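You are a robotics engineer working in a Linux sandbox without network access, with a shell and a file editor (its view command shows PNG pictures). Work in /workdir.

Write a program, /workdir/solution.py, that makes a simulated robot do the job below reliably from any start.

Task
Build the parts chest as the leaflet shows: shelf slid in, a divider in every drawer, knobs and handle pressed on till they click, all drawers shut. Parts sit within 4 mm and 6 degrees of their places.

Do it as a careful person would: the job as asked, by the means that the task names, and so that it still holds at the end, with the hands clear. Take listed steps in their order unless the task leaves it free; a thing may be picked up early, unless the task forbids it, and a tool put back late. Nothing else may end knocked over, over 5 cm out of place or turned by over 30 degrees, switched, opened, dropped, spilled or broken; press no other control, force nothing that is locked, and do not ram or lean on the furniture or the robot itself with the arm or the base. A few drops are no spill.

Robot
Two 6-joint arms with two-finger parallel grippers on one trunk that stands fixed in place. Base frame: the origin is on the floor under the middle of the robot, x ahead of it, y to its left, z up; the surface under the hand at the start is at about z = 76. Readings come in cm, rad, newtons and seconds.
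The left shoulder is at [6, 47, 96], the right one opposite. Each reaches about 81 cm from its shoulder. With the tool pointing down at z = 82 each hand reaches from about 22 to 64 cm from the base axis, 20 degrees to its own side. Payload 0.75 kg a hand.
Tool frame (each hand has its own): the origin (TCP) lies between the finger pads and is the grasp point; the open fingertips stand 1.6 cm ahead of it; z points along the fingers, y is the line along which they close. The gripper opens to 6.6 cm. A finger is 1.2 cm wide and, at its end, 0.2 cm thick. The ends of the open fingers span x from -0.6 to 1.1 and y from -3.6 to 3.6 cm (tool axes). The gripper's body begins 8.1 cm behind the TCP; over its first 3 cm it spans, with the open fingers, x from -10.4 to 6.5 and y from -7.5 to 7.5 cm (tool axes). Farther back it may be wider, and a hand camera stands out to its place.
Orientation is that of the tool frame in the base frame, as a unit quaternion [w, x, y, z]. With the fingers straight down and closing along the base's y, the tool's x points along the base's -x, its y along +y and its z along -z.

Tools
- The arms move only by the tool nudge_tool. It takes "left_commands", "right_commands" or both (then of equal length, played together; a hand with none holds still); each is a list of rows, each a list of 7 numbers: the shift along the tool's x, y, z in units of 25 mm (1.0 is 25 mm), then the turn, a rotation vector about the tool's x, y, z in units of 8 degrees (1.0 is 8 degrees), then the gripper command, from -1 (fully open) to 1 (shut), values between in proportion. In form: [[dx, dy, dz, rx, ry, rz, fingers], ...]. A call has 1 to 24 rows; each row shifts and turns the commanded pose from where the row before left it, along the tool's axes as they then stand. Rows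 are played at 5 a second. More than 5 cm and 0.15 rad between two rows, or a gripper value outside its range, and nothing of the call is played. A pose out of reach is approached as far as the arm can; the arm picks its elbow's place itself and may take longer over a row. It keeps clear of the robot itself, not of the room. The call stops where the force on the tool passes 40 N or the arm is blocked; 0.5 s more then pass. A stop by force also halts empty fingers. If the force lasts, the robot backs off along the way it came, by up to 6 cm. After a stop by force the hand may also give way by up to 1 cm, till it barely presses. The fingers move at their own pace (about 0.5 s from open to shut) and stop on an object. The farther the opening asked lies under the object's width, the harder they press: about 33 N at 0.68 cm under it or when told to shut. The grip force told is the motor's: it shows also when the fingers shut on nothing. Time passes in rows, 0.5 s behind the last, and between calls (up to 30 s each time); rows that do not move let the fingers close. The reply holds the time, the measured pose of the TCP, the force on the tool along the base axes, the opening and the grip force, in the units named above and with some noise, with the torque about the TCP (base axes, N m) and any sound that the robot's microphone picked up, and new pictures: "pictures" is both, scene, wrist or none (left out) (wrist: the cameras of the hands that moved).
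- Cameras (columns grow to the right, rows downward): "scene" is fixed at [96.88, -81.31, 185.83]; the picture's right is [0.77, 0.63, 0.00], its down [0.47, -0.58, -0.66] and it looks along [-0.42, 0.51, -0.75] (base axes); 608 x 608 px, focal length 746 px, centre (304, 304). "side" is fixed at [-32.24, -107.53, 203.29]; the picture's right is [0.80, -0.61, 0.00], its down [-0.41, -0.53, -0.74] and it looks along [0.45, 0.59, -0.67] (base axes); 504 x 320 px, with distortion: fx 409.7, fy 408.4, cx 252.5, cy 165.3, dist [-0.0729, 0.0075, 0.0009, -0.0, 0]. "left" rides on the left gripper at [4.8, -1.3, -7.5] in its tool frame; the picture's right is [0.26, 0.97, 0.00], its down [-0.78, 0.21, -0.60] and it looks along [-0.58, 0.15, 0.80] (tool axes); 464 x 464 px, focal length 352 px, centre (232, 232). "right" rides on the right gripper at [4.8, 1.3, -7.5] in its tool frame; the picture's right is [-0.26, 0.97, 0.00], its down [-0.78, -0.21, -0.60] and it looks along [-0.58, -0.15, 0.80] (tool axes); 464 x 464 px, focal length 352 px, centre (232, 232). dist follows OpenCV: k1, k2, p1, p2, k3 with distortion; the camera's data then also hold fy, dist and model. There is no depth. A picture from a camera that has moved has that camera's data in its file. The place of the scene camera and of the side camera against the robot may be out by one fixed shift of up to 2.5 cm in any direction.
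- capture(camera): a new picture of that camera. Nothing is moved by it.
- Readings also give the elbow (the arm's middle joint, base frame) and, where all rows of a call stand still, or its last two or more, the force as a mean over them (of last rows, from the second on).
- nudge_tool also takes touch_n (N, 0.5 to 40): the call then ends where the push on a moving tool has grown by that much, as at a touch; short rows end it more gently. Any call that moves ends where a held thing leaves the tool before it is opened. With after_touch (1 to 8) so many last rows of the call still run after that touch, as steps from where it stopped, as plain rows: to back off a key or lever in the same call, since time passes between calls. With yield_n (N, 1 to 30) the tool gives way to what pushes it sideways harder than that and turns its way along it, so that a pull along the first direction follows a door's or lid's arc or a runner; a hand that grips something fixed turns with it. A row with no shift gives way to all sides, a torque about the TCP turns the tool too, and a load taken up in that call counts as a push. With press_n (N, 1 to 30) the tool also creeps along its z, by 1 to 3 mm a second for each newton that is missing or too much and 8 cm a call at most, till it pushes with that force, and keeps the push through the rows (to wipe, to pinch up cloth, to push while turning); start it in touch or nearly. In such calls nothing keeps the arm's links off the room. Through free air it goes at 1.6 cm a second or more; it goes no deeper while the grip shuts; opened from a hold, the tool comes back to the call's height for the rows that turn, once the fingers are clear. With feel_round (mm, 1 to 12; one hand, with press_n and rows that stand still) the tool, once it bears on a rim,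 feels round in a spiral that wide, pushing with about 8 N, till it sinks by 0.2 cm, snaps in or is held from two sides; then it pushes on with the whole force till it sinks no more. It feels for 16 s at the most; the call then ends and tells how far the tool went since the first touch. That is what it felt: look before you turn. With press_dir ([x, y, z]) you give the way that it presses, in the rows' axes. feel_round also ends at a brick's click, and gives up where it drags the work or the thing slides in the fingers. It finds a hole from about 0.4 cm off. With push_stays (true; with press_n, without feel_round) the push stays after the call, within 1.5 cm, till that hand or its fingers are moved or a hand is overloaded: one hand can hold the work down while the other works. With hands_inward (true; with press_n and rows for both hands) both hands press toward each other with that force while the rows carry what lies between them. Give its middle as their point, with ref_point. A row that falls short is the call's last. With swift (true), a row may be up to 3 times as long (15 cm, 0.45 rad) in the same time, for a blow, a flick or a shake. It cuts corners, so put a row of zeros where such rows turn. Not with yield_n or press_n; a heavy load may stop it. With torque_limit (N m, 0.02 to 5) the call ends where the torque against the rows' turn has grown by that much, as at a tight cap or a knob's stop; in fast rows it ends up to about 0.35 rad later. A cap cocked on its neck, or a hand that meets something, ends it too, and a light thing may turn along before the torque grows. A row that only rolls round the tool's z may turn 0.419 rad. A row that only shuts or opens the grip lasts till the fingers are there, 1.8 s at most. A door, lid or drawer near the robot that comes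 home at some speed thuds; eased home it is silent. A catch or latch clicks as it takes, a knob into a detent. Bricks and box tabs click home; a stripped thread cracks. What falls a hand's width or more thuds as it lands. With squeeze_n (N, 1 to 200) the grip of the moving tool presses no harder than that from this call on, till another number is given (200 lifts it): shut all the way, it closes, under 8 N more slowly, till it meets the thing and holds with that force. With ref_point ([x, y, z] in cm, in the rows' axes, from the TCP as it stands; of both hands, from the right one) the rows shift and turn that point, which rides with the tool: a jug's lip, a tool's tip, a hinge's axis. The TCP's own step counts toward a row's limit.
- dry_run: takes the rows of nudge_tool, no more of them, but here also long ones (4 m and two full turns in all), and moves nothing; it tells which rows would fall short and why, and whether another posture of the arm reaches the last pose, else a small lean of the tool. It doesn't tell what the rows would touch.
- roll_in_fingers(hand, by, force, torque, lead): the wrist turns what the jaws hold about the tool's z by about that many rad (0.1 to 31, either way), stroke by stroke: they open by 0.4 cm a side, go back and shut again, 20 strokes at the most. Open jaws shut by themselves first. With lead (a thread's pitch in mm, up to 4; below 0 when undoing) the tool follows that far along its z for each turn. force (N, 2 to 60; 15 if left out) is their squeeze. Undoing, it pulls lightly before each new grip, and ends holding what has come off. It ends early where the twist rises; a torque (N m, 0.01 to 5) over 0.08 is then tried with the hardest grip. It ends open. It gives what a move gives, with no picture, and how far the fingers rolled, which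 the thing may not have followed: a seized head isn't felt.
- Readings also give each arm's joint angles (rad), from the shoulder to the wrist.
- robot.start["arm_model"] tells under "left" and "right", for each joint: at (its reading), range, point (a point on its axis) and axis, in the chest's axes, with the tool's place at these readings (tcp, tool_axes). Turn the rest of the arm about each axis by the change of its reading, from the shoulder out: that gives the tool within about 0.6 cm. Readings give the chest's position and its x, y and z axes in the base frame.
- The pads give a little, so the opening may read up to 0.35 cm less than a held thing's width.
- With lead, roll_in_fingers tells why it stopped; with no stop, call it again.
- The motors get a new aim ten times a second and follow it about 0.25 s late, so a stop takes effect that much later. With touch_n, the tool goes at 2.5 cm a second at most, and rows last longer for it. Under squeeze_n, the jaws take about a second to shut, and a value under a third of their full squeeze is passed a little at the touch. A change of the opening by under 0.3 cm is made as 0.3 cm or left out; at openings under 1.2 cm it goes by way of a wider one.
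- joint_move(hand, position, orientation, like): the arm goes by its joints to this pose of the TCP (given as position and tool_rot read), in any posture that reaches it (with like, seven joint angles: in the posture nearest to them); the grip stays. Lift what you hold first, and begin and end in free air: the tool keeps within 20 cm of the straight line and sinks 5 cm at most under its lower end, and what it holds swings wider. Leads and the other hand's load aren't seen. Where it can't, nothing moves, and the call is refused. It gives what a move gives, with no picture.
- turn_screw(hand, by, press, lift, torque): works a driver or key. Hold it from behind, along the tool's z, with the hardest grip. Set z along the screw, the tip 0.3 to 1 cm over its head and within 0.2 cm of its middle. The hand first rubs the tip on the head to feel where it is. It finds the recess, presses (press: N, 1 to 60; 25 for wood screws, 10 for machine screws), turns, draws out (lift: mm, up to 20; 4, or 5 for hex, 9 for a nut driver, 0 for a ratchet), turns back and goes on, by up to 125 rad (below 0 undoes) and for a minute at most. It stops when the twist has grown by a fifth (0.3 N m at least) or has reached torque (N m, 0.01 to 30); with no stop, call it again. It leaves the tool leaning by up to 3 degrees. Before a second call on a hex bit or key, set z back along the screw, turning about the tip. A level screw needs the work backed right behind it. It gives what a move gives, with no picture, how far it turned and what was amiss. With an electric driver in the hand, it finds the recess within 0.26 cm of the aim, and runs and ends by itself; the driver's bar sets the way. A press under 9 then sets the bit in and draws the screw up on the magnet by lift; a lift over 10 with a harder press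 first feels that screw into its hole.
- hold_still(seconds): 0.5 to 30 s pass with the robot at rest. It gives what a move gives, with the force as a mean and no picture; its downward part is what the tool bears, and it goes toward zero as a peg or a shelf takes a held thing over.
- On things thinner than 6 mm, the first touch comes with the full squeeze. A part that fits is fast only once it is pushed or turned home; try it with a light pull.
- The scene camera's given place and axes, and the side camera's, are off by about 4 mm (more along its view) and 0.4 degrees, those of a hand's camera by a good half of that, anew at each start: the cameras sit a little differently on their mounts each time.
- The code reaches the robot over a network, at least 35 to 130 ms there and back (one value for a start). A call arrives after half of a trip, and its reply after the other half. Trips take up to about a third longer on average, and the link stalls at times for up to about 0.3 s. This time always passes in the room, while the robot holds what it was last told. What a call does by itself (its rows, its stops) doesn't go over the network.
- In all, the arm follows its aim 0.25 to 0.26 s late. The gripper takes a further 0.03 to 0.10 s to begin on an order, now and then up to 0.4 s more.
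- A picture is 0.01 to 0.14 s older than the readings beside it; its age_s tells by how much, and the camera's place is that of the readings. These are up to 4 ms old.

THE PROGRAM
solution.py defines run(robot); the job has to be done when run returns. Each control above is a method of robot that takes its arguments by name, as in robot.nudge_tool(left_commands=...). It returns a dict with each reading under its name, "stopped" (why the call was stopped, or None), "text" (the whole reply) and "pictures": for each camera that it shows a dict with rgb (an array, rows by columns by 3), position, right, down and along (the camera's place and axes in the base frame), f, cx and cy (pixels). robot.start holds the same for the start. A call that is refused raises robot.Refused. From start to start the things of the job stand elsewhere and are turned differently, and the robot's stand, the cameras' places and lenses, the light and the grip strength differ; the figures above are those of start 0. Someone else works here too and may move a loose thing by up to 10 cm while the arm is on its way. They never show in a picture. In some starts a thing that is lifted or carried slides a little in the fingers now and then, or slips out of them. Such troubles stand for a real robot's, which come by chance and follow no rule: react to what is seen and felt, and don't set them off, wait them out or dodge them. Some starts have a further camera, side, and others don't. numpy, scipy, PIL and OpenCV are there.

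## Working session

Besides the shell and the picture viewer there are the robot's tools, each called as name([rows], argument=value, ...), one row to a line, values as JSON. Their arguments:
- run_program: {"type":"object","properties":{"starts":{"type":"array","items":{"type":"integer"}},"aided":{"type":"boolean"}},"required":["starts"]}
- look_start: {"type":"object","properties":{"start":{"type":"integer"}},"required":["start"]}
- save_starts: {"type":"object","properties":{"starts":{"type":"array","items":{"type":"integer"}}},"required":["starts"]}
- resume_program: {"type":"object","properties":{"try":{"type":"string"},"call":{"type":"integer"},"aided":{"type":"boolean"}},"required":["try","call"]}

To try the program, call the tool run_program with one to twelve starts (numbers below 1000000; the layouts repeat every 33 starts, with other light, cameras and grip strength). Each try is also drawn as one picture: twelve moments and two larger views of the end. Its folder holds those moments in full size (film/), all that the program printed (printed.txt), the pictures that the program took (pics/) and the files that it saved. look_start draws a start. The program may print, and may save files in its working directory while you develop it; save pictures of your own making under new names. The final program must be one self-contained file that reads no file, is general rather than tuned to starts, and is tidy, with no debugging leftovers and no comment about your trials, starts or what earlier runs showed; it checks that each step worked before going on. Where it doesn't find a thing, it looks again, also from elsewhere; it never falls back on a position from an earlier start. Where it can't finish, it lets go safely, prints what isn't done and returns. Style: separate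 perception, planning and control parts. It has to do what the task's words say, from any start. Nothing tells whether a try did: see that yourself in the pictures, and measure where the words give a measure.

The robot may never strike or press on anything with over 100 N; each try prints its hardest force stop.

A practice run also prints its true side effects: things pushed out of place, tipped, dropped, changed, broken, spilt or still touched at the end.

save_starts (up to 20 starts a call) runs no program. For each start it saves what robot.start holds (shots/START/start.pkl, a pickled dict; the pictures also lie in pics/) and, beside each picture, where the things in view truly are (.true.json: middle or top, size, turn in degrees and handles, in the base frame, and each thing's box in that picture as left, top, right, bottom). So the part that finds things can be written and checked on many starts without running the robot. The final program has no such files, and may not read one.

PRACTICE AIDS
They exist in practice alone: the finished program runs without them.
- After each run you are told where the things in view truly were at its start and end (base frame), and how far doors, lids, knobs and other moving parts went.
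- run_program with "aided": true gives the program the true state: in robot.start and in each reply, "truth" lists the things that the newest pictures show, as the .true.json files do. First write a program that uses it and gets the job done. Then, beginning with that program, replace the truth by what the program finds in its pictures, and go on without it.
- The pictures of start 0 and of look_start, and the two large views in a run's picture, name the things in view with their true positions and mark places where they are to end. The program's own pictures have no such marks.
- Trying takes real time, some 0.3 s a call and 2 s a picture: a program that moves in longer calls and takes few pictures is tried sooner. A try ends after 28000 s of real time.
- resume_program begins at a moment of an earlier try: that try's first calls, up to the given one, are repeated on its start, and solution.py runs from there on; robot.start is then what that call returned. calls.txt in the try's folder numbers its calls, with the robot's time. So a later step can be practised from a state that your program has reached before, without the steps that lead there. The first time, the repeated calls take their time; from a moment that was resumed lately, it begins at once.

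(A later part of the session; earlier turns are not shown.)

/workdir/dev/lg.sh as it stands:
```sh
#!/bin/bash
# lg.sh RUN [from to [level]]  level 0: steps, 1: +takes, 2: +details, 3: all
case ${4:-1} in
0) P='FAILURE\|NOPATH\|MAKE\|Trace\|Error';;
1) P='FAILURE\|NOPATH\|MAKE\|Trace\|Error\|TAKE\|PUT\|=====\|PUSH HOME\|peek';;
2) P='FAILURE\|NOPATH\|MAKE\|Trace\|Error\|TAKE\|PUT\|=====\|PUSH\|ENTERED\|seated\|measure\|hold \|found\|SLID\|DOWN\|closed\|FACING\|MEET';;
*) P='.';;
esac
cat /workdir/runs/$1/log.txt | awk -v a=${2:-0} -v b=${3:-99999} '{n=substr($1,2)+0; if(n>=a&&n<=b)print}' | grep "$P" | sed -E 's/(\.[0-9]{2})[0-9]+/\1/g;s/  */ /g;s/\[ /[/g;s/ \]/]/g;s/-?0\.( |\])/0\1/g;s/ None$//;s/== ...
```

run_program(starts=[424,425,426,427,428,429,430,431,432,433,434,435], aided=true)

```text
start 424: the program ran to its end; ended at 2492 s after 1624 calls; force stops 0; side effects: none; picture: runs/036_start424/film.png
truly, at the start (base frame, cm): chest case middle [54.9, -6.7, 81.3], turned -100.0 degrees; ribbed shelf middle [66.5, -34.0, 78.3], turned -72.0 degrees; small steel drawer middle [42.6, 29.5, 77.8], turned -87.0 degrees; drawer divider middle [50.5, -27.7, 78.4], turned -82.0 degrees; small steel drawer middle [43.9, 22.1, 77.8], turned -92.0 degrees; drawer divider middle [50.9, -30.9, 78.4], turned -82.0 degrees; small steel drawer middle [46.7, 11.0, 77.8], turned -63.0 degrees; drawer divider middle [51.3, -34.0, 78.4], turned -82.0 degrees; small steel drawer middle [62.4, 32.9, 77.8], turned -126.0 degrees; drawer divider middle [51.7, -37.2, 78.4], turned -82.0 degrees; small steel drawer middle [58.4, 23.5, 77.8], turned -87.0 degrees; drawer divider middle [52.1, -40.4, 78.4], turned -82.0 degrees; small steel drawer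 middle [57.5, 10.7, 77.8], turned -88.0 degrees; drawer divider middle [52.6, -43.5, 78.4], turned -82.0 degrees; red knob middle [39.2, -26.0, 76.8], turned -151.0 degrees; red knob middle [42.0, -48.7, 76.8], turned -179.0 degrees
truly, at the end (base frame, cm): chest case middle [57.8, -3.1, 81.3], turned -154.0 degrees; ribbed shelf middle [57.7, -3.2, 82.2], turned -154.0 degrees; small steel drawer middle [62.9, -0.7, 79.2], turned -154.0 degrees; drawer divider middle [58.0, -3.5, 83.5], turned -64.0 degrees; small steel drawer middle [52.7, -5.6, 83.5], turned -154.0 degrees; drawer divider middle [63.0, -1.0, 79.2], turned -63.0 degrees; small steel drawer middle [52.7, -5.6, 79.2], turned -154.0 degrees; drawer divider middle [57.8, -3.4, 79.2], turned -64.0 degrees; small steel drawer middle [62.7, -0.8, 83.5], turned -154.0 degrees; drawer divider middle [52.8, -5.9, 79.2], turned -65.0 degrees; small steel drawer middle [57.7, -3.1, 79.2], turned -154.0 degrees; drawer divider middle [52.9, -5.9, 83.5], turned 115.0 degrees; small steel drawer middle [57.8, -3.2, 83.5], turned -154.0 degrees; drawer divider middle [62.8, -1.1, 83.5], turned -65.0 degrees; red knob middle [60.7, 3.4, 83.5], turned -154.0 degrees; red knob middle [60.9, 3.4, 79.2], turned -154.0 degrees
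1624 calls 2 failures; left 0

start 425: the program ran to its end; ended at 3507 s after 2267 calls; force stops 1, the hardest at 40 N; side effects: none; picture: runs/036_start425/film.png
truly, at the start (base frame, cm): chest case middle [54.2, 0.5, 81.3], turned -174.0 degrees; ribbed shelf middle [65.2, -47.3, 77.7], turned 98.0 degrees; small steel drawer middle [47.7, 34.7, 77.8], turned -57.0 degrees; drawer divider middle [52.8, -27.7, 78.4], turned -92.0 degrees; small steel drawer middle [46.1, 21.7, 77.8], turned -82.0 degrees; drawer divider middle [52.7, -30.9, 78.4], turned -92.0 degrees; small steel drawer middle [44.8, 12.0, 77.8], turned -81.0 degrees; drawer divider middle [52.6, -34.1, 78.4], turned -92.0 degrees; small steel drawer middle [65.7, 34.2, 77.8], turned -53.0 degrees; drawer divider middle [52.4, -37.3, 78.4], turned -92.0 degrees; small steel drawer middle [59.6, 22.4, 77.8], turned -77.0 degrees; drawer divider middle [52.3, -40.5, 78.4], turned -92.0 degrees; small steel drawer middle [57.8, 11.7, 77.8], turned -84.0 degrees; drawer divider middle [52.2, -43.7, 78.4], turned -92.0 degrees; red knob middle [37.4, -33.0, 76.8], turned -71.0 degrees; red knob middle [63.3, -9.6, 76.8], turned -174.0 degrees
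truly, at the end (base frame, cm): chest case middle [58.3, 2.8, 81.3], turned -102.0 degrees; ribbed shelf middle [58.1, 2.9, 82.2], turned 77.0 degrees; small steel drawer middle [42.7, 22.3, 77.8], turned 109.0 degrees; drawer divider middle [51.6, 34.5, 77.8], turned 90.0 degrees; small steel drawer middle [56.2, 21.7, 77.8], turned 92.0 degrees; drawer divider middle [42.4, 22.1, 77.8], turned 19.0 degrees; small steel drawer middle [41.6, 42.2, 77.8], turned -1.0 degrees; drawer divider middle [56.0, 21.6, 77.8], turned -178.0 degrees; small steel drawer middle [47.4, 51.8, 77.8], turned 30.0 degrees; drawer divider middle [42.1, 1.6, 77.8], turned -12.0 degrees; small steel drawer middle [51.6, 34.2, 77.8], turned 0.0 degrees; drawer divider middle [47.3, 52.1, 77.8], turned 120.0 degrees; small steel drawer middle [41.9, 1.6, 77.8], turned -102.0 degrees; drawer divider middle [41.6, 42.5, 77.8], turned 90.0 degrees; red knob middle [60.8, 21.8, 77.8], turned -88.0 degrees; red knob middle [45.5, -14.4, 76.8], turned -5.0 degrees
2267 calls 8 failures; left 9

start 426: the program ran to its end; ended at 2609 s after 1632 calls; force stops 0; side effects: none; picture: runs/036_start426/film.png
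truly, at the start (base frame, cm): chest case middle [56.7, 3.9, 81.3], turned -109.0 degrees; ribbed shelf middle [65.7, -28.6, 78.3], turned 128.0 degrees; small steel drawer middle [44.0, 39.8, 77.8], turned -66.0 degrees; drawer divider middle [52.6, -21.1, 78.4], turned -93.0 degrees; small steel drawer middle [41.9, 29.7, 77.8], turned -107.0 degrees; drawer divider middle [52.4, -24.3, 78.4], turned -93.0 degrees; small steel drawer middle [41.1, 18.0, 77.8], turned -93.0 degrees; drawer divider middle [52.3, -27.5, 78.4], turned -93.0 degrees; small steel drawer middle [61.5, 37.8, 77.8], turned -97.0 degrees; drawer divider middle [52.1, -30.7, 78.4], turned -93.0 degrees; small steel drawer middle [55.9, 28.7, 77.8], turned -85.0 degrees; drawer divider middle [52.0, -33.9, 78.4], turned -93.0 degrees; small steel drawer middle [56.1, 18.5, 77.8], turned -103.0 degrees; drawer divider middle [51.8, -37.1, 78.4], turned -93.0 degrees; red knob middle [49.7, -43.5, 76.8], turned 146.0 degrees; red knob middle [68.6, -43.3, 76.9], turned 94.0 degrees
truly, at the end (base frame, cm): chest case middle [57.2, 6.2, 81.3], turned -91.0 degrees; ribbed shelf middle [57.3, 6.1, 82.2], turned 89.0 degrees; small steel drawer middle [57.3, 6.2, 83.5], turned -91.0 degrees; drawer divider middle [57.5, 0.5, 79.2], turned -1.0 degrees; small steel drawer middle [57.2, 0.5, 83.5], turned -91.0 degrees; drawer divider middle [57.6, 6.2, 79.2], turned -1.0 degrees; small steel drawer middle [57.4, 11.9, 79.2], turned -91.0 degrees; drawer divider middle [57.6, 12.0, 79.2], turned -1.0 degrees; small steel drawer middle [57.4, 11.6, 83.5], turned -91.0 degrees; drawer divider middle [57.7, 11.6, 83.5], turned -1.0 degrees; small steel drawer middle [57.2, 0.5, 79.2], turned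 -91.0 degrees; drawer divider middle [57.6, 6.1, 83.5], turned -1.0 degrees; small steel drawer middle [57.3, 6.2, 79.2], turned -91.0 degrees; drawer divider middle [57.5, 0.5, 83.5], turned 179.0 degrees; red knob middle [52.7, 6.3, 83.5], turned 89.0 degrees; red knob middle [52.7, 12.0, 79.2], turned 89.0 degrees
1632 calls 1 failures; left 0

start 427: the program ran to its end; ended at 3008 s after 1721 calls; force stops 0; side effects: none; picture: runs/036_start427/film.png
truly, at the start (base frame, cm): chest case middle [59.3, 9.5, 81.3], turned -91.0 degrees; ribbed shelf middle [61.2, -23.6, 78.3], turned -88.0 degrees; small steel drawer middle [44.9, 42.1, 77.8], turned -129.0 degrees; drawer divider middle [52.2, -15.5, 78.4], turned -90.0 degrees; small steel drawer middle [46.4, 32.4, 77.8], turned -90.0 degrees; drawer divider middle [52.2, -18.7, 78.4], turned -90.0 degrees; small steel drawer middle [43.6, 21.8, 77.8], turned -64.0 degrees; drawer divider middle [52.2, -21.9, 78.4], turned -90.0 degrees; small steel drawer middle [58.2, 42.7, 77.8], turned -104.0 degrees; drawer divider middle [52.2, -25.1, 78.4], turned -90.0 degrees; small steel drawer middle [59.7, 30.3, 77.8], turned -98.0 degrees; drawer divider middle [52.2, -28.3, 78.4], turned -90.0 degrees; small steel drawer middle [58.4, 22.9, 77.8], turned -90.0 degrees; drawer divider middle [52.2, -31.5, 78.4], turned -90.0 degrees; red knob middle [61.4, -41.2, 76.9], turned 14.0 degrees; red knob middle [43.7, -3.5, 76.8], turned -92.0 degrees
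truly, at the end (base frame, cm): chest case middle [50.5, 17.2, 81.3], turned -66.0 degrees; ribbed shelf middle [50.5, 17.1, 82.2], turned -66.0 degrees; small steel drawer middle [52.8, 12.0, 79.2], turned -66.0 degrees; drawer divider middle [48.6, 22.3, 83.5], turned 24.0 degrees; small steel drawer middle [50.5, 17.2, 79.2], turned -66.0 degrees; drawer divider middle [53.1, 12.1, 79.2], turned 24.0 degrees; small steel drawer middle [52.8, 12.0, 83.5], turned -66.0 degrees; drawer divider middle [48.5, 22.6, 79.2], turned -156.0 degrees; small steel drawer middle [48.3, 22.2, 83.5], turned -66.0 degrees; drawer divider middle [50.9, 17.1, 83.5], turned -156.0 degrees; small steel drawer middle [48.2, 22.4, 79.2], turned -66.0 degrees; drawer divider middle [50.7, 17.3, 79.2], turned -156.0 degrees; small steel drawer middle [50.6, 17.0, 83.5], turned -66.0 degrees; drawer divider middle [53.0, 12.2, 83.5], turned -156.0 degrees; red knob middle [44.0, 20.5, 79.2], turned 114.0 degrees; red knob middle [46.4, 15.1, 83.5], turned 114.0 degrees
1721 calls 4 failures; left 0

start 428: the program ran to its end; ended at 2405 s after 1449 calls; force stops 0; side effects: none; picture: runs/036_start428/film.png
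truly, at the start (base frame, cm): chest case middle [54.6, 0.3, 81.3], turned 110.0 degrees; ribbed shelf middle [72.3, -29.3, 77.7], turned -18.0 degrees; small steel drawer middle [42.9, 37.5, 77.8], turned -107.0 degrees; drawer divider middle [54.0, -21.2, 78.4], turned -99.0 degrees; small steel drawer middle [44.9, 28.3, 77.8], turned -96.0 degrees; drawer divider middle [53.5, -24.3, 78.4], turned -99.0 degrees; small steel drawer middle [44.6, 20.4, 77.8], turned -85.0 degrees; drawer divider middle [53.0, -27.5, 78.4], turned -99.0 degrees; small steel drawer middle [56.8, 38.3, 77.8], turned -116.0 degrees; drawer divider middle [52.5, -30.6, 78.4], turned -99.0 degrees; small steel drawer middle [58.1, 28.7, 77.8], turned -90.0 degrees; drawer divider middle [52.0, -33.8, 78.4], turned -99.0 degrees; small steel drawer middle [58.1, 18.8, 77.8], turned -70.0 degrees; drawer divider middle [51.5, -37.0, 78.4], turned -99.0 degrees; red knob middle [43.7, -12.3, 76.8], turned -114.0 degrees; red knob middle [37.3, -18.7, 76.9], turned -164.0 degrees
truly, at the end (base frame, cm): chest case middle [53.0, 1.1, 81.3], turned -104.0 degrees; ribbed shelf middle [53.0, 1.0, 82.2], turned -104.0 degrees; small steel drawer middle [53.0, 1.0, 79.2], turned -104.0 degrees; drawer divider middle [53.3, 0.9, 79.2], turned 166.0 degrees; small steel drawer middle [54.4, 6.4, 79.2], turned -104.0 degrees; drawer divider middle [51.9, -4.5, 79.2], turned -14.0 degrees; small steel drawer middle [54.4, 6.5, 83.5], turned -104.0 degrees; drawer divider middle [53.3, 1.1, 83.5], turned 166.0 degrees; small steel drawer middle [53.0, 1.1, 83.5], turned -104.0 degrees; drawer divider middle [51.9, -4.4, 83.5], turned -14.0 degrees; small steel drawer middle [51.6, -4.3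, 83.5], turned -104.0 degrees; drawer divider middle [54.6, 6.3, 79.2], turned 166.0 degrees; small steel drawer middle [51.7, -4.4, 79.2], turned -104.0 degrees; drawer divider middle [54.6, 6.4, 83.5], turned 166.0 degrees; red knob middle [49.9, 7.6, 83.5], turned 76.0 degrees; red knob middle [48.6, 2.2, 83.5], turned 76.0 degrees
1449 calls 1 failures; left 0

start 429: the program ran to its end; ended at 3084 s after 2072 calls; force stops 0; side effects: none; picture: runs/036_start429/film.png
truly, at the start (base frame, cm): chest case middle [54.0, 7.9, 81.3], turned -122.0 degrees; ribbed shelf middle [72.1, -24.6, 77.7], turned 81.0 degrees; small steel drawer middle [44.5, 43.1, 77.8], turned -90.0 degrees; drawer divider middle [54.4, -15.5, 78.4], turned -97.0 degrees; small steel drawer middle [47.0, 35.2, 77.8], turned -96.0 degrees; drawer divider middle [54.0, -18.6, 78.4], turned -97.0 degrees; small steel drawer middle [45.0, 25.9, 77.8], turned -94.0 degrees; drawer divider middle [53.6, -21.8, 78.4], turned -97.0 degrees; small steel drawer middle [59.2, 39.7, 77.8], turned -97.0 degrees; drawer divider middle [53.2, -25.0, 78.4], turned -97.0 degrees; small steel drawer middle [59.7, 31.9, 77.8], turned -91.0 degrees; drawer divider middle [52.8, -28.2, 78.4], turned -97.0 degrees; small steel drawer middle [57.7, 23.5, 77.8], turned -71.0 degrees; drawer divider middle [52.5, -31.3, 78.4], turned -97.0 degrees; red knob middle [41.9, -8.2, 76.8], turned 175.0 degrees; red knob middle [38.8, -17.5, 76.9], turned -167.0 degrees
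truly, at the end (base frame, cm): chest case middle [52.4, 10.2, 81.4], turned -99.0 degrees; ribbed shelf middle [52.4, 10.2, 82.3], turned 82.0 degrees; small steel drawer middle [52.5, 10.1, 79.3], turned -99.0 degrees; drawer divider middle [51.9, 4.6, 79.2], turned -8.0 degrees; small steel drawer middle [52.5, 10.1, 83.6], turned -99.0 degrees; drawer divider middle [53.6, 15.5, 83.6], turned -9.0 degrees; small steel drawer middle [53.3, 15.7, 79.3], turned -99.0 degrees; drawer divider middle [52.8, 10.1, 83.6], turned 172.0 degrees; small steel drawer middle [51.6, 4.6, 83.5], turned -99.0 degrees; drawer divider middle [54.7, 18.4, 76.1], turned 103.0 degrees; small steel drawer middle [53.3, 15.6, 83.6], turned -99.0 degrees; small steel drawer middle [51.6, 4.6, 79.2], turned -99.0 degrees; drawer divider middle [52.8, 10.0, 79.3], turned 171.0 degrees; red knob middle [47.1, 5.3, 79.2], turned 81.0 degrees; red knob middle [47.1, 5.3, 83.5], turned 81.0 degrees; red knob middle [47.9, 10.8, 79.3], turned -99.0 degrees
2072 calls 2 failures; left 0

start 430: the program ran to its end; ended at 2465 s after 1680 calls; force stops 0; side effects: none; picture: runs/036_start430/film.png
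truly, at the start (base frame, cm): chest case middle [57.2, -12.3, 81.3], turned -99.0 degrees; ribbed shelf middle [62.7, -42.6, 78.3], turned -92.0 degrees; small steel drawer middle [42.6, 19.8, 77.8], turned -96.0 degrees; drawer divider middle [53.0, -38.3, 78.4], turned -89.0 degrees; small steel drawer middle [43.7, 12.0, 77.8], turned -89.0 degrees; drawer divider middle [53.0, -41.5, 78.4], turned -89.0 degrees; small steel drawer middle [47.4, 3.2, 77.8], turned -74.0 degrees; drawer divider middle [53.1, -44.7, 78.4], turned -89.0 degrees; small steel drawer middle [56.8, 21.9, 77.8], turned -82.0 degrees; drawer divider middle [53.1, -47.9, 78.4], turned -89.0 degrees; small steel drawer middle [58.5, 12.2, 77.8], turned -88.0 degrees; drawer divider middle [53.2, -51.1, 78.4], turned -89.0 degrees; small steel drawer middle [59.2, 4.1, 77.8], turned -96.0 degrees; drawer divider middle [53.2, -54.3, 78.4], turned -89.0 degrees; red knob middle [48.4, -30.9, 76.8], turned -85.0 degrees; red knob middle [48.4, -21.3, 76.8], turned 179.0 degrees
truly, at the end (base frame, cm): chest case middle [58.3, -4.5, 81.3], turned -142.0 degrees; ribbed shelf middle [58.3, -4.5, 82.2], turned -142.0 degrees; small steel drawer middle [58.3, -4.5, 83.5], turned -142.0 degrees; drawer divider middle [58.6, -4.8, 79.2], turned -52.0 degrees; small steel drawer middle [53.8, -8.0, 79.2], turned -142.0 degrees; drawer divider middle [54.2, -8.1, 83.5], turned -52.0 degrees; small steel drawer middle [62.7, -1.0, 79.2], turned -141.0 degrees; drawer divider middle [58.4, -4.8, 83.5], turned -52.0 degrees; small steel drawer middle [62.6, -1.1, 83.5], turned -142.0 degrees; drawer divider middle [54.0, -8.2, 79.2], turned -53.0 degrees; small steel drawer middle [54.0, -8.0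, 83.5], turned -142.0 degrees; drawer divider middle [62.8, -1.3, 79.2], turned -51.0 degrees; small steel drawer middle [58.3, -4.5, 79.2], turned -142.0 degrees; drawer divider middle [62.9, -1.4, 83.5], turned -51.0 degrees; red knob middle [55.5, -0.9, 83.5], turned 38.0 degrees; red knob middle [59.8, 2.6, 79.2], turned 39.0 degrees
1680 calls 0 failures; left 0

start 431: the program ran to its end; ended at 2394 s after 1561 calls; force stops 0; side effects: none; picture: runs/036_start431/film.png
truly, at the start (base frame, cm): chest case middle [58.9, -3.3, 81.3], turned -88.0 degrees; ribbed shelf middle [69.6, -34.3, 78.0], turned -153.0 degrees; small steel drawer middle [41.8, 31.2, 77.8], turned -77.0 degrees; drawer divider middle [52.4, -27.6, 78.4], turned -89.0 degrees; small steel drawer middle [47.7, 22.8, 77.8], turned -96.0 degrees; drawer divider middle [52.5, -30.8, 78.4], turned -89.0 degrees; small steel drawer middle [47.8, 11.3, 77.8], turned -91.0 degrees; drawer divider middle [52.5, -34.0, 78.4], turned -89.0 degrees; small steel drawer middle [54.7, 34.6, 77.8], turned -91.0 degrees; drawer divider middle [52.5, -37.2, 78.4], turned -89.0 degrees; small steel drawer middle [60.5, 23.4, 77.8], turned -84.0 degrees; drawer divider middle [52.6, -40.4, 78.4], turned -89.0 degrees; small steel drawer middle [61.6, 10.2, 77.8], turned -88.0 degrees; drawer divider middle [52.6, -43.6, 78.4], turned -89.0 degrees; red knob middle [46.0, -55.5, 76.8], turned 151.0 degrees; red knob middle [65.1, -21.9, 76.9], turned 61.0 degrees
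truly, at the end (base frame, cm): chest case middle [54.5, -2.0, 81.3], turned -109.0 degrees; ribbed shelf middle [54.5, -2.1, 82.2], turned -108.0 degrees; small steel drawer middle [54.5, -2.1, 83.5], turned -109.0 degrees; drawer divider middle [54.9, -2.0, 79.2], turned -19.0 degrees; small steel drawer middle [56.3, 3.2, 83.5], turned -109.0 degrees; drawer divider middle [56.6, 3.2, 79.2], turned -18.0 degrees; small steel drawer middle [52.7, -7.3, 79.2], turned -110.0 degrees; drawer divider middle [53.0, -7.5, 83.5], turned -18.0 degrees; small steel drawer middle [52.7, -7.3, 83.5], turned -108.0 degrees; drawer divider middle [54.8, -2.3, 83.5], turned -19.0 degrees; small steel drawer middle [56.3, 3.4, 79.2], turned -108.0 degrees; drawer divider middle [56.6, 3.0, 83.5], turned -18.0 degrees; small steel drawer middle [54.6, -1.9, 79.2], turned -109.0 degrees; drawer divider middle [53.0, -7.4, 79.2], turned -20.0 degrees; red knob middle [51.9, 4.8, 79.2], turned 72.0 degrees; red knob middle [48.3, -5.7, 79.2], turned 70.0 degrees
1561 calls 1 failures; left 0

start 432: the program ran to its end; ended at 4275 s after 2263 calls; force stops 0; side effects: chest handle on the floor; chest cradle was pushed out of place; picture: runs/036_start432/film.png
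truly, at the start (base frame, cm): chest case middle [59.6, 5.8, 81.3], turned 87.0 degrees; ribbed shelf middle [63.0, -25.2, 78.3], turned -90.0 degrees; small steel drawer middle [43.9, 43.6, 77.8], turned -93.0 degrees; drawer divider middle [50.6, -10.7, 78.4], turned -84.0 degrees; small steel drawer middle [42.2, 30.4, 77.8], turned -91.0 degrees; drawer divider middle [50.9, -13.9, 78.4], turned -84.0 degrees; small steel drawer middle [46.2, 22.9, 77.8], turned -90.0 degrees; drawer divider middle [51.2, -17.1, 78.4], turned -84.0 degrees; small steel drawer middle [66.7, 41.5, 77.8], turned -114.0 degrees; drawer divider middle [51.6, -20.3, 78.4], turned -84.0 degrees; small steel drawer middle [52.5, 34.2, 77.8], turned -87.0 degrees; drawer divider middle [51.9, -23.4, 78.4], turned -84.0 degrees; small steel drawer middle [60.5, 22.9, 77.8], turned -91.0 degrees; drawer divider middle [52.2, -26.6, 78.4], turned -84.0 degrees; red knob middle [62.7, -10.0, 76.8], turned -76.0 degrees; red knob middle [70.5, -30.3, 76.8], turned -177.0 degrees
truly, at the end (base frame, cm): chest case middle [58.6, 16.1, 81.3], turned -74.0 degrees; ribbed shelf middle [58.6, 16.2, 82.2], turned -74.0 degrees; small steel drawer middle [60.1, 10.9, 83.5], turned -74.0 degrees; drawer divider middle [58.9, 16.2, 79.2], turned -164.0 degrees; small steel drawer middle [58.6, 16.2, 79.2], turned -74.0 degrees; drawer divider middle [57.4, 21.6, 79.2], turned -164.0 degrees; small steel drawer middle [57.1, 21.5, 79.2], turned -74.0 degrees; drawer divider middle [60.4, 10.8, 79.2], turned 15.0 degrees; small steel drawer middle [57.1, 21.4, 83.5], turned -74.0 degrees; drawer divider middle [60.4, 10.9, 83.5], turned -164.0 degrees; small steel drawer middle [58.6, 16.2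, 83.5], turned -74.0 degrees; small steel drawer middle [60.1, 10.8, 79.2], turned -75.0 degrees; red knob middle [54.2, 15.0, 83.5], turned 106.0 degrees; red knob middle [54.2, 14.9, 79.2], turned 106.0 degrees; red knob middle [55.7, 9.5, 79.2], turned 105.0 degrees; red knob middle [52.7, 20.2, 83.5], turned 106.0 degrees
2263 calls 12 failures; left 2

start 433: the program ran to its end; ended at 2448 s after 1504 calls; force stops 0; side effects: none; picture: runs/036_start433/film.png
truly, at the start (base frame, cm): chest case middle [58.0, 8.3, 81.3], turned -93.0 degrees; ribbed shelf middle [68.7, -25.1, 77.9], turned 91.0 degrees; small steel drawer middle [45.0, 43.2, 77.8], turned -83.0 degrees; drawer divider middle [52.2, -16.2, 78.4], turned -97.0 degrees; small steel drawer middle [41.6, 32.0, 77.8], turned -90.0 degrees; drawer divider middle [51.8, -19.4, 78.4], turned -97.0 degrees; small steel drawer middle [42.5, 22.5, 77.8], turned -68.0 degrees; drawer divider middle [51.4, -22.6, 78.4], turned -97.0 degrees; small steel drawer middle [65.5, 43.7, 77.8], turned -66.0 degrees; drawer divider middle [51.0, -25.7, 78.4], turned -97.0 degrees; small steel drawer middle [57.3, 32.4, 77.8], turned -80.0 degrees; drawer divider middle [50.6, -28.9, 78.4], turned -97.0 degrees; small steel drawer middle [55.7, 23.7, 77.8], turned -80.0 degrees; drawer divider middle [50.2, -32.1, 78.4], turned -97.0 degrees; red knob middle [44.5, -7.9, 76.8], turned -130.0 degrees; red knob middle [39.3, -7.3, 76.9], turned 95.0 degrees
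truly, at the end (base frame, cm): chest case middle [51.5, 0.5, 81.3], turned -107.0 degrees; ribbed shelf middle [51.4, 0.5, 82.2], turned 74.0 degrees; small steel drawer middle [49.9, -4.7, 83.5], turned -106.0 degrees; drawer divider middle [53.5, 5.8, 83.5], turned -17.0 degrees; small steel drawer middle [53.3, 5.9, 79.2], turned -107.0 degrees; drawer divider middle [50.1, -4.8, 83.5], turned 164.0 degrees; small steel drawer middle [51.5, 0.4, 83.5], turned -107.0 degrees; drawer divider middle [50.2, -5.0, 79.2], turned -18.0 degrees; small steel drawer middle [53.2, 5.9, 83.5], turned -107.0 degrees; drawer divider middle [51.8, 0.6, 79.2], turned -17.0 degrees; small steel drawer middle [49.9, -4.9, 79.2], turned -107.0 degrees; drawer divider middle [53.5, 5.9, 79.2], turned 163.0 degrees; small steel drawer middle [51.6, 0.6, 79.2], turned -107.0 degrees; drawer divider middle [51.8, 0.3, 83.5], turned -18.0 degrees; red knob middle [45.5, -3.4, 83.5], turned -106.0 degrees; red knob middle [47.2, 2.0, 79.2], turned -107.0 degrees
1504 calls 1 failures; left 0

start 434: the program ran to its end; ended at 2183 s after 1509 calls; force stops 0; side effects: none; picture: runs/036_start434/film.png
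truly, at the start (base frame, cm): chest case middle [54.6, -6.0, 81.3], turned -91.0 degrees; ribbed shelf middle [69.1, -32.5, 77.9], turned 59.0 degrees; small steel drawer middle [41.6, 28.9, 77.8], turned -92.0 degrees; drawer divider middle [52.3, -25.1, 78.4], turned -90.0 degrees; small steel drawer middle [47.6, 21.2, 77.8], turned -82.0 degrees; drawer divider middle [52.3, -28.3, 78.4], turned -90.0 degrees; small steel drawer middle [48.0, 13.4, 77.8], turned -84.0 degrees; drawer divider middle [52.3, -31.5, 78.4], turned -90.0 degrees; small steel drawer middle [62.5, 30.8, 77.8], turned -93.0 degrees; drawer divider middle [52.4, -34.7, 78.4], turned -90.0 degrees; small steel drawer middle [58.4, 21.4, 77.8], turned -92.0 degrees; drawer divider middle [52.4, -37.9, 78.4], turned -90.0 degrees; small steel drawer middle [59.3, 11.0, 77.8], turned -80.0 degrees; drawer divider middle [52.4, -41.1, 78.4], turned -90.0 degrees; red knob middle [51.1, 7.7, 76.9], turned 102.0 degrees; red knob middle [69.8, -48.9, 76.8], turned 134.0 degrees
truly, at the end (base frame, cm): chest case middle [54.1, 0.7, 81.3], turned -113.0 degrees; ribbed shelf middle [54.1, 0.6, 82.2], turned 67.0 degrees; small steel drawer middle [51.9, -4.4, 83.5], turned -113.0 degrees; drawer divider middle [56.5, 5.7, 83.5], turned -23.0 degrees; small steel drawer middle [54.1, 0.6, 83.5], turned -113.0 degrees; drawer divider middle [52.1, -4.5, 79.2], turned -24.0 degrees; small steel drawer middle [54.1, 0.8, 79.2], turned -113.0 degrees; drawer divider middle [56.6, 5.9, 79.2], turned -23.0 degrees; small steel drawer middle [56.3, 5.9, 79.2], turned -113.0 degrees; drawer divider middle [54.3, 0.5, 83.5], turned 157.0 degrees; small steel drawer middle [51.9, -4.4, 79.2],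 turned -114.0 degrees; small steel drawer middle [56.3, 5.8, 83.5], turned -113.0 degrees; drawer divider middle [54.4, 0.7, 79.2], turned -23.0 degrees; red knob middle [47.7, -2.6, 83.5], turned 67.0 degrees; red knob middle [49.8, 2.4, 83.5], turned 67.0 degrees; red knob middle [52.1, 7.7, 79.2], turned 67.0 degrees
1509 calls 0 failures; left 0

start 435: the program ran to its end; ended at 2543 s after 1623 calls; force stops 0; side effects: none; picture: runs/036_start435/film.png
truly, at the start (base frame, cm): chest case middle [54.9, -5.1, 81.3], turned 84.0 degrees; ribbed shelf middle [62.0, -48.3, 77.8], turned -91.0 degrees; small steel drawer middle [44.3, 31.4, 77.8], turned -86.0 degrees; drawer divider middle [50.9, -26.3, 78.4], turned -87.0 degrees; small steel drawer middle [44.8, 20.6, 77.8], turned -91.0 degrees; drawer divider middle [51.1, -29.5, 78.4], turned -87.0 degrees; small steel drawer middle [41.4, 8.6, 77.8], turned -100.0 degrees; drawer divider middle [51.2, -32.7, 78.4], turned -87.0 degrees; small steel drawer middle [70.6, 27.0, 77.8], turned -52.0 degrees; drawer divider middle [51.4, -35.9, 78.4], turned -87.0 degrees; small steel drawer middle [56.4, 25.3, 77.8], turned -67.0 degrees; drawer divider middle [51.5, -39.1, 78.4], turned -87.0 degrees; small steel drawer middle [58.3, 12.0, 77.8], turned -82.0 degrees; drawer divider middle [51.7, -42.3, 78.4], turned -87.0 degrees; red knob middle [44.7, -16.7, 76.8], turned -135.0 degrees; red knob middle [57.0, -17.1, 76.9], turned 95.0 degrees
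truly, at the end (base frame, cm): chest case middle [53.0, 5.4, 81.3], turned -90.0 degrees; ribbed shelf middle [53.0, 5.3, 82.2], turned -90.0 degrees; small steel drawer middle [53.0, 11.1, 79.2], turned -90.0 degrees; drawer divider middle [53.3, 10.9, 83.5], turned 0.0 degrees; small steel drawer middle [53.0, 5.3, 83.5], turned -90.0 degrees; drawer divider middle [53.3, -0.3, 79.2], turned 0.0 degrees; small steel drawer middle [53.0, 5.5, 79.2], turned -90.0 degrees; drawer divider middle [53.3, 11.2, 79.2], turned 1.0 degrees; small steel drawer middle [53.0, 11.0, 83.5], turned -90.0 degrees; drawer divider middle [53.3, 5.3, 83.5], turned -180.0 degrees; small steel drawer middle [53.0, -0.3, 83.5], turned -90.0 degrees; drawer divider middle [53.4, -0.3, 83.5], turned 0.0 degrees; small steel drawer middle [53.0, -0.3, 79.2], turned -90.0 degrees; drawer divider middle [53.3, 5.5, 79.2], turned 0.0 degrees; red knob middle [48.4, 5.5, 79.2], turned -90.0 degrees; red knob middle [48.4, -0.3, 83.5], turned 90.0 degrees
1623 calls 2 failures; left 0
```

```bash
cd /workdir/dev; W=170 ./lg.sh 036_start425 0 9999 0; echo; W=170 ./lg.sh 036_start429 0 9999 0; echo;  W=170 ./lg.sh 036_start432 0 9999 0
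```

```text
1040 FAILURE the drawer is not seen where it was fit_knob>attempts>sight>vet cpu103 w1352
1172 MAKE ROOM for knob case
1308 FAILURE stopped in row 1 (left hand): the arm was blocked; the commanded pose is now the measured one fit_knob>attempts>steer>steer>run cpu129 w1692
1421 FAILURE stopped in row 6 (left hand): the arm was blocked; the commanded pose is now the measured one fit_knob>attempts>move>bear>run cpu137 w1865
1537 FAILURE stopped in row 7 (left hand): the arm was blocked; the commanded pose is now the measured one fit_knob>attempts>move>bear>run cpu147 w2019
1702 FAILURE stopped in row 6 (left hand): the arm was blocked; the commanded pose is now the measured one fit_knob>attempts>move>bear>run cpu159 w2218
1843 FAILURE stopped in row 1 (right hand): the force on the tool passed its limit at 40 N (the readings are from after the stop); the commanded pose is now the measured 
2083 FAILURE the knob does not go in fit_knob>attempts cpu183 w2611
2246 FAILURE the drawer is not seen where it was fit_knob>attempts>sight>vet cpu196 w2777

238 MAKE ROOM for drawer drawer
355 MAKE ROOM for drawer drawer
467 MAKE ROOM for drawer drawer
584 MAKE ROOM for drawer drawer
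700 MAKE ROOM for drawer drawer
1011 FAILURE the drawer is not seen where it was fit_knob>attempts>sight>vet cpu136 w1348
1030 FAILURE the drawer is not where it was regroup>put_down>put>measure cpu137 w1370
1649 MAKE ROOM for case drawer

22 MAKE WAY drawer
38 MAKE WAY drawer
102 MAKE WAY drawer
166 MAKE WAY drawer
185 MAKE WAY drawer
202 MAKE WAY drawer
261 MAKE WAY handle
1055 FAILURE out of reach fit_knob>take>close_on>steer>move>follow>follow>run cpu122 w1375
1155 FAILURE the drawer has slid in the fingers fit_knob>attempts>sight>vet cpu130 w1518
1177 FAILURE the drawer is not where it was regroup>put_down>put>measure cpu133 w1560
1336 FAILURE the drawer has slid in the fingers fit_knob>shift>carry>take>check_hold cpu157 w1820
1551 FAILURE the drawer is not seen where it was fit_knob>sight>vet cpu187 w2094
1717 MAKE ROOM for case drawer
1800 MAKE ROOM for case drawer
2066 FAILURE no handle is found fit_handle>loose cpu265 w2629
2103 FAILURE the fingers missed the handle fit_handle>fetch>take>close_on cpu270 w2674
2137 FAILURE no handle is found fit_handle>loose cpu276 w2730
2168 FAILURE no handle is found fit_handle>loose cpu281 w2785
2199 FAILURE no handle is found fit_handle>loose cpu286 w2833
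2230 FAILURE no handle is found fit_handle>loose cpu291 w2881
2261 FAILURE no handle is found fit_handle>loose cpu296 w2933
```

```bash
cd /workdir/dev; W=190 ./lg.sh 036_start425 1180 1430 2 | head -120
```

```text
1185 closed 1.27
1190 PUT case [55.9 4. 76. -15. 0]
1199 measure case [56.01 4.13 75.94 -14.88 0.07] [-0.06 -0.05 -0.06 0.07 0 0.15] 0.92 66
1199 TAKE knob right [-0.55 -0.13 -0.28] 330 40 0.0 [63.63 -9.25 76.8 83.39 0]
1202 measure knob [63.74 -9.1 76.86 81.88 0.01] [0.16 -0.08 0.06 0 -0.01 -1.51] 0.99 38
1207 measure knob [63.76 -9.17 76.88 78.96 0] [-0.06 -0.03 0.08 0 0 -2.92] 1.0 36
1215 closed 1.89
1217 hold knob [-0.06 0.09 0.05 0.45 0.41 -0.36] 0.93 31 1
1217 PUT knob [45.9 -16. 76.8 0 0]
1221 hold knob [-0.04 0.02 -0.04 -0.1 -0.23 -0.47] 0.99 31 1
1225 measure knob [46.26 -16.34 76.81 0.31 0.01] [0.22 -0.38 0.01 0 0.01 0.37] 0.97 38
1225 TAKE knob right [-0.95 0 -0.41] 0 22 0.0 [46.26 -16.34 76.8 0.31 0]
1226 measure knob [46.16 -16.16 76.84 3.99 0.01] [-0.09 0.18 0.04 0 -0.01 3.68] 0.99 37
1229 measure knob [46.15 -16.17 76.83 2.83 0.02] [-0.01 -0.01 0.03 -0.01 0.02 -1.16] 1.0 36
1234 closed 1.54
1236 hold knob [-0.04 0.02 0.13 0.15 -1.32 -0.38] 0.98 30 1
1236 MEET [44.9 8. 82.5 75. 0] [0 0 0 -45. 0 0]
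1237 TAKE drawer left [2.6 0 1.4] 180 42 0.0 [43.81 12.08 76. -179.92 0]
1238 measure drawer [43.95 12.01 76.01 179.77 0.22] [-0.15 0.07 0.01 0.03 -0.22 -0.32] 0.86 95
1240 measure drawer [43.97 12. 76. 179.98 0.15] [-0.01 0.01 0 0.05 -0.14 0.21] 0.9 88
1245 closed 5.08
1247 hold drawer [-0.11 0 0.02 -0.22 -0.39 -0.09] 0.92 81 3
1250 hold drawer [0.12 0.05 -0.04 -0.37 -0.1 -0.74] 0.88 81 1
1276 ENTERED -1.96 of 0.6 [0.45 0.34]
1295 ENTERED -1.43 of 0.6 [0.21 0.14]
1308 FAILURE stopped in row 1 (left hand): the arm was blocked; the commanded pose is now the measured one fit_knob>attempts>steer>steer>run cpu129 w1692
1310 PUT knob [47.9 -12. 76.8 30 0]
1314 hold knob [-0.01 -0.01 -0.04 -0.1 0.8 0.15] 0.93 32 1
1318 measure knob [47.96 -11.81 76.81 32.56 0.02] [0 0.01 0.01 0 0.02 2.38] 0.98 36
1318 PUT drawer [65.9 22. 76. 120 0]
1323 hold drawer [0 -0.05 -0.03 0.3 0.07 1.01] 0.88 65 1
1327 measure drawer [65.94 22.04 76.03 118.76 0.26] [0.03 0.07 0.03 0.08 -0.25 -1.24] 0.9 81
1350 = fitting a knob cpu132 w1780
1350 TAKE knob right [-0.95 0 -0.41] 0 22 0.0 [47.93 -11.86 76.8 31.34 0]
1351 measure knob [47.94 -11.83 76.81 31.99 0] [0.01 0.02 0.01 0 0 0.64] 0.99 37
1354 measure knob [47.95 -11.82 76.82 30.46 0.02] [0.01 0 0.02 -0.01 0.01 -1.53] 1.0 36
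1357 closed 1.52
1359 hold knob [0.19 0 0.21 0.01 -0.76 -0.15] 0.98 28 1
1359 MEET [44.9 8. 82.5 75. 0] [0 0 0 -45. 0 0]
1360 TAKE drawer left [2.6 0 1.4] 180 42 0.0 [65.8 22.24 76. 120.88 0]
1361 measure drawer [65.93 22. 75.97 118.35 0.27] [-0.27 0.01 -0.03 0.14 -0.23 -2.53] 0.89 95
1365 measure drawer [65.96 21.96 75.96 118.61 0.15] [-0.04 -0.01 -0.04 0.06 -0.14 0.26] 0.87 89
1370 closed 5.08
1372 hold drawer [-0.04 0.01 0.02 -0.07 -0.38 0.68] 0.82 81 4
1376 hold drawer [0.2 0.04 0.03 -0.35 -0.12 -1.29] 0.87 81 4
1403 ENTERED -1.88 of 0.6 [0.68 0.24]
1421 FAILURE stopped in row 6 (left hand): the arm was blocked; the commanded pose is now the measured one fit_knob>attempts>move>bear>run cpu137 w1865
1423 PUT knob [55.9 -20 76.8 30 0]
1427 hold knob [-0.01 0 -0.06 -0.03 1.89 0.02] 0.98 29 1
```

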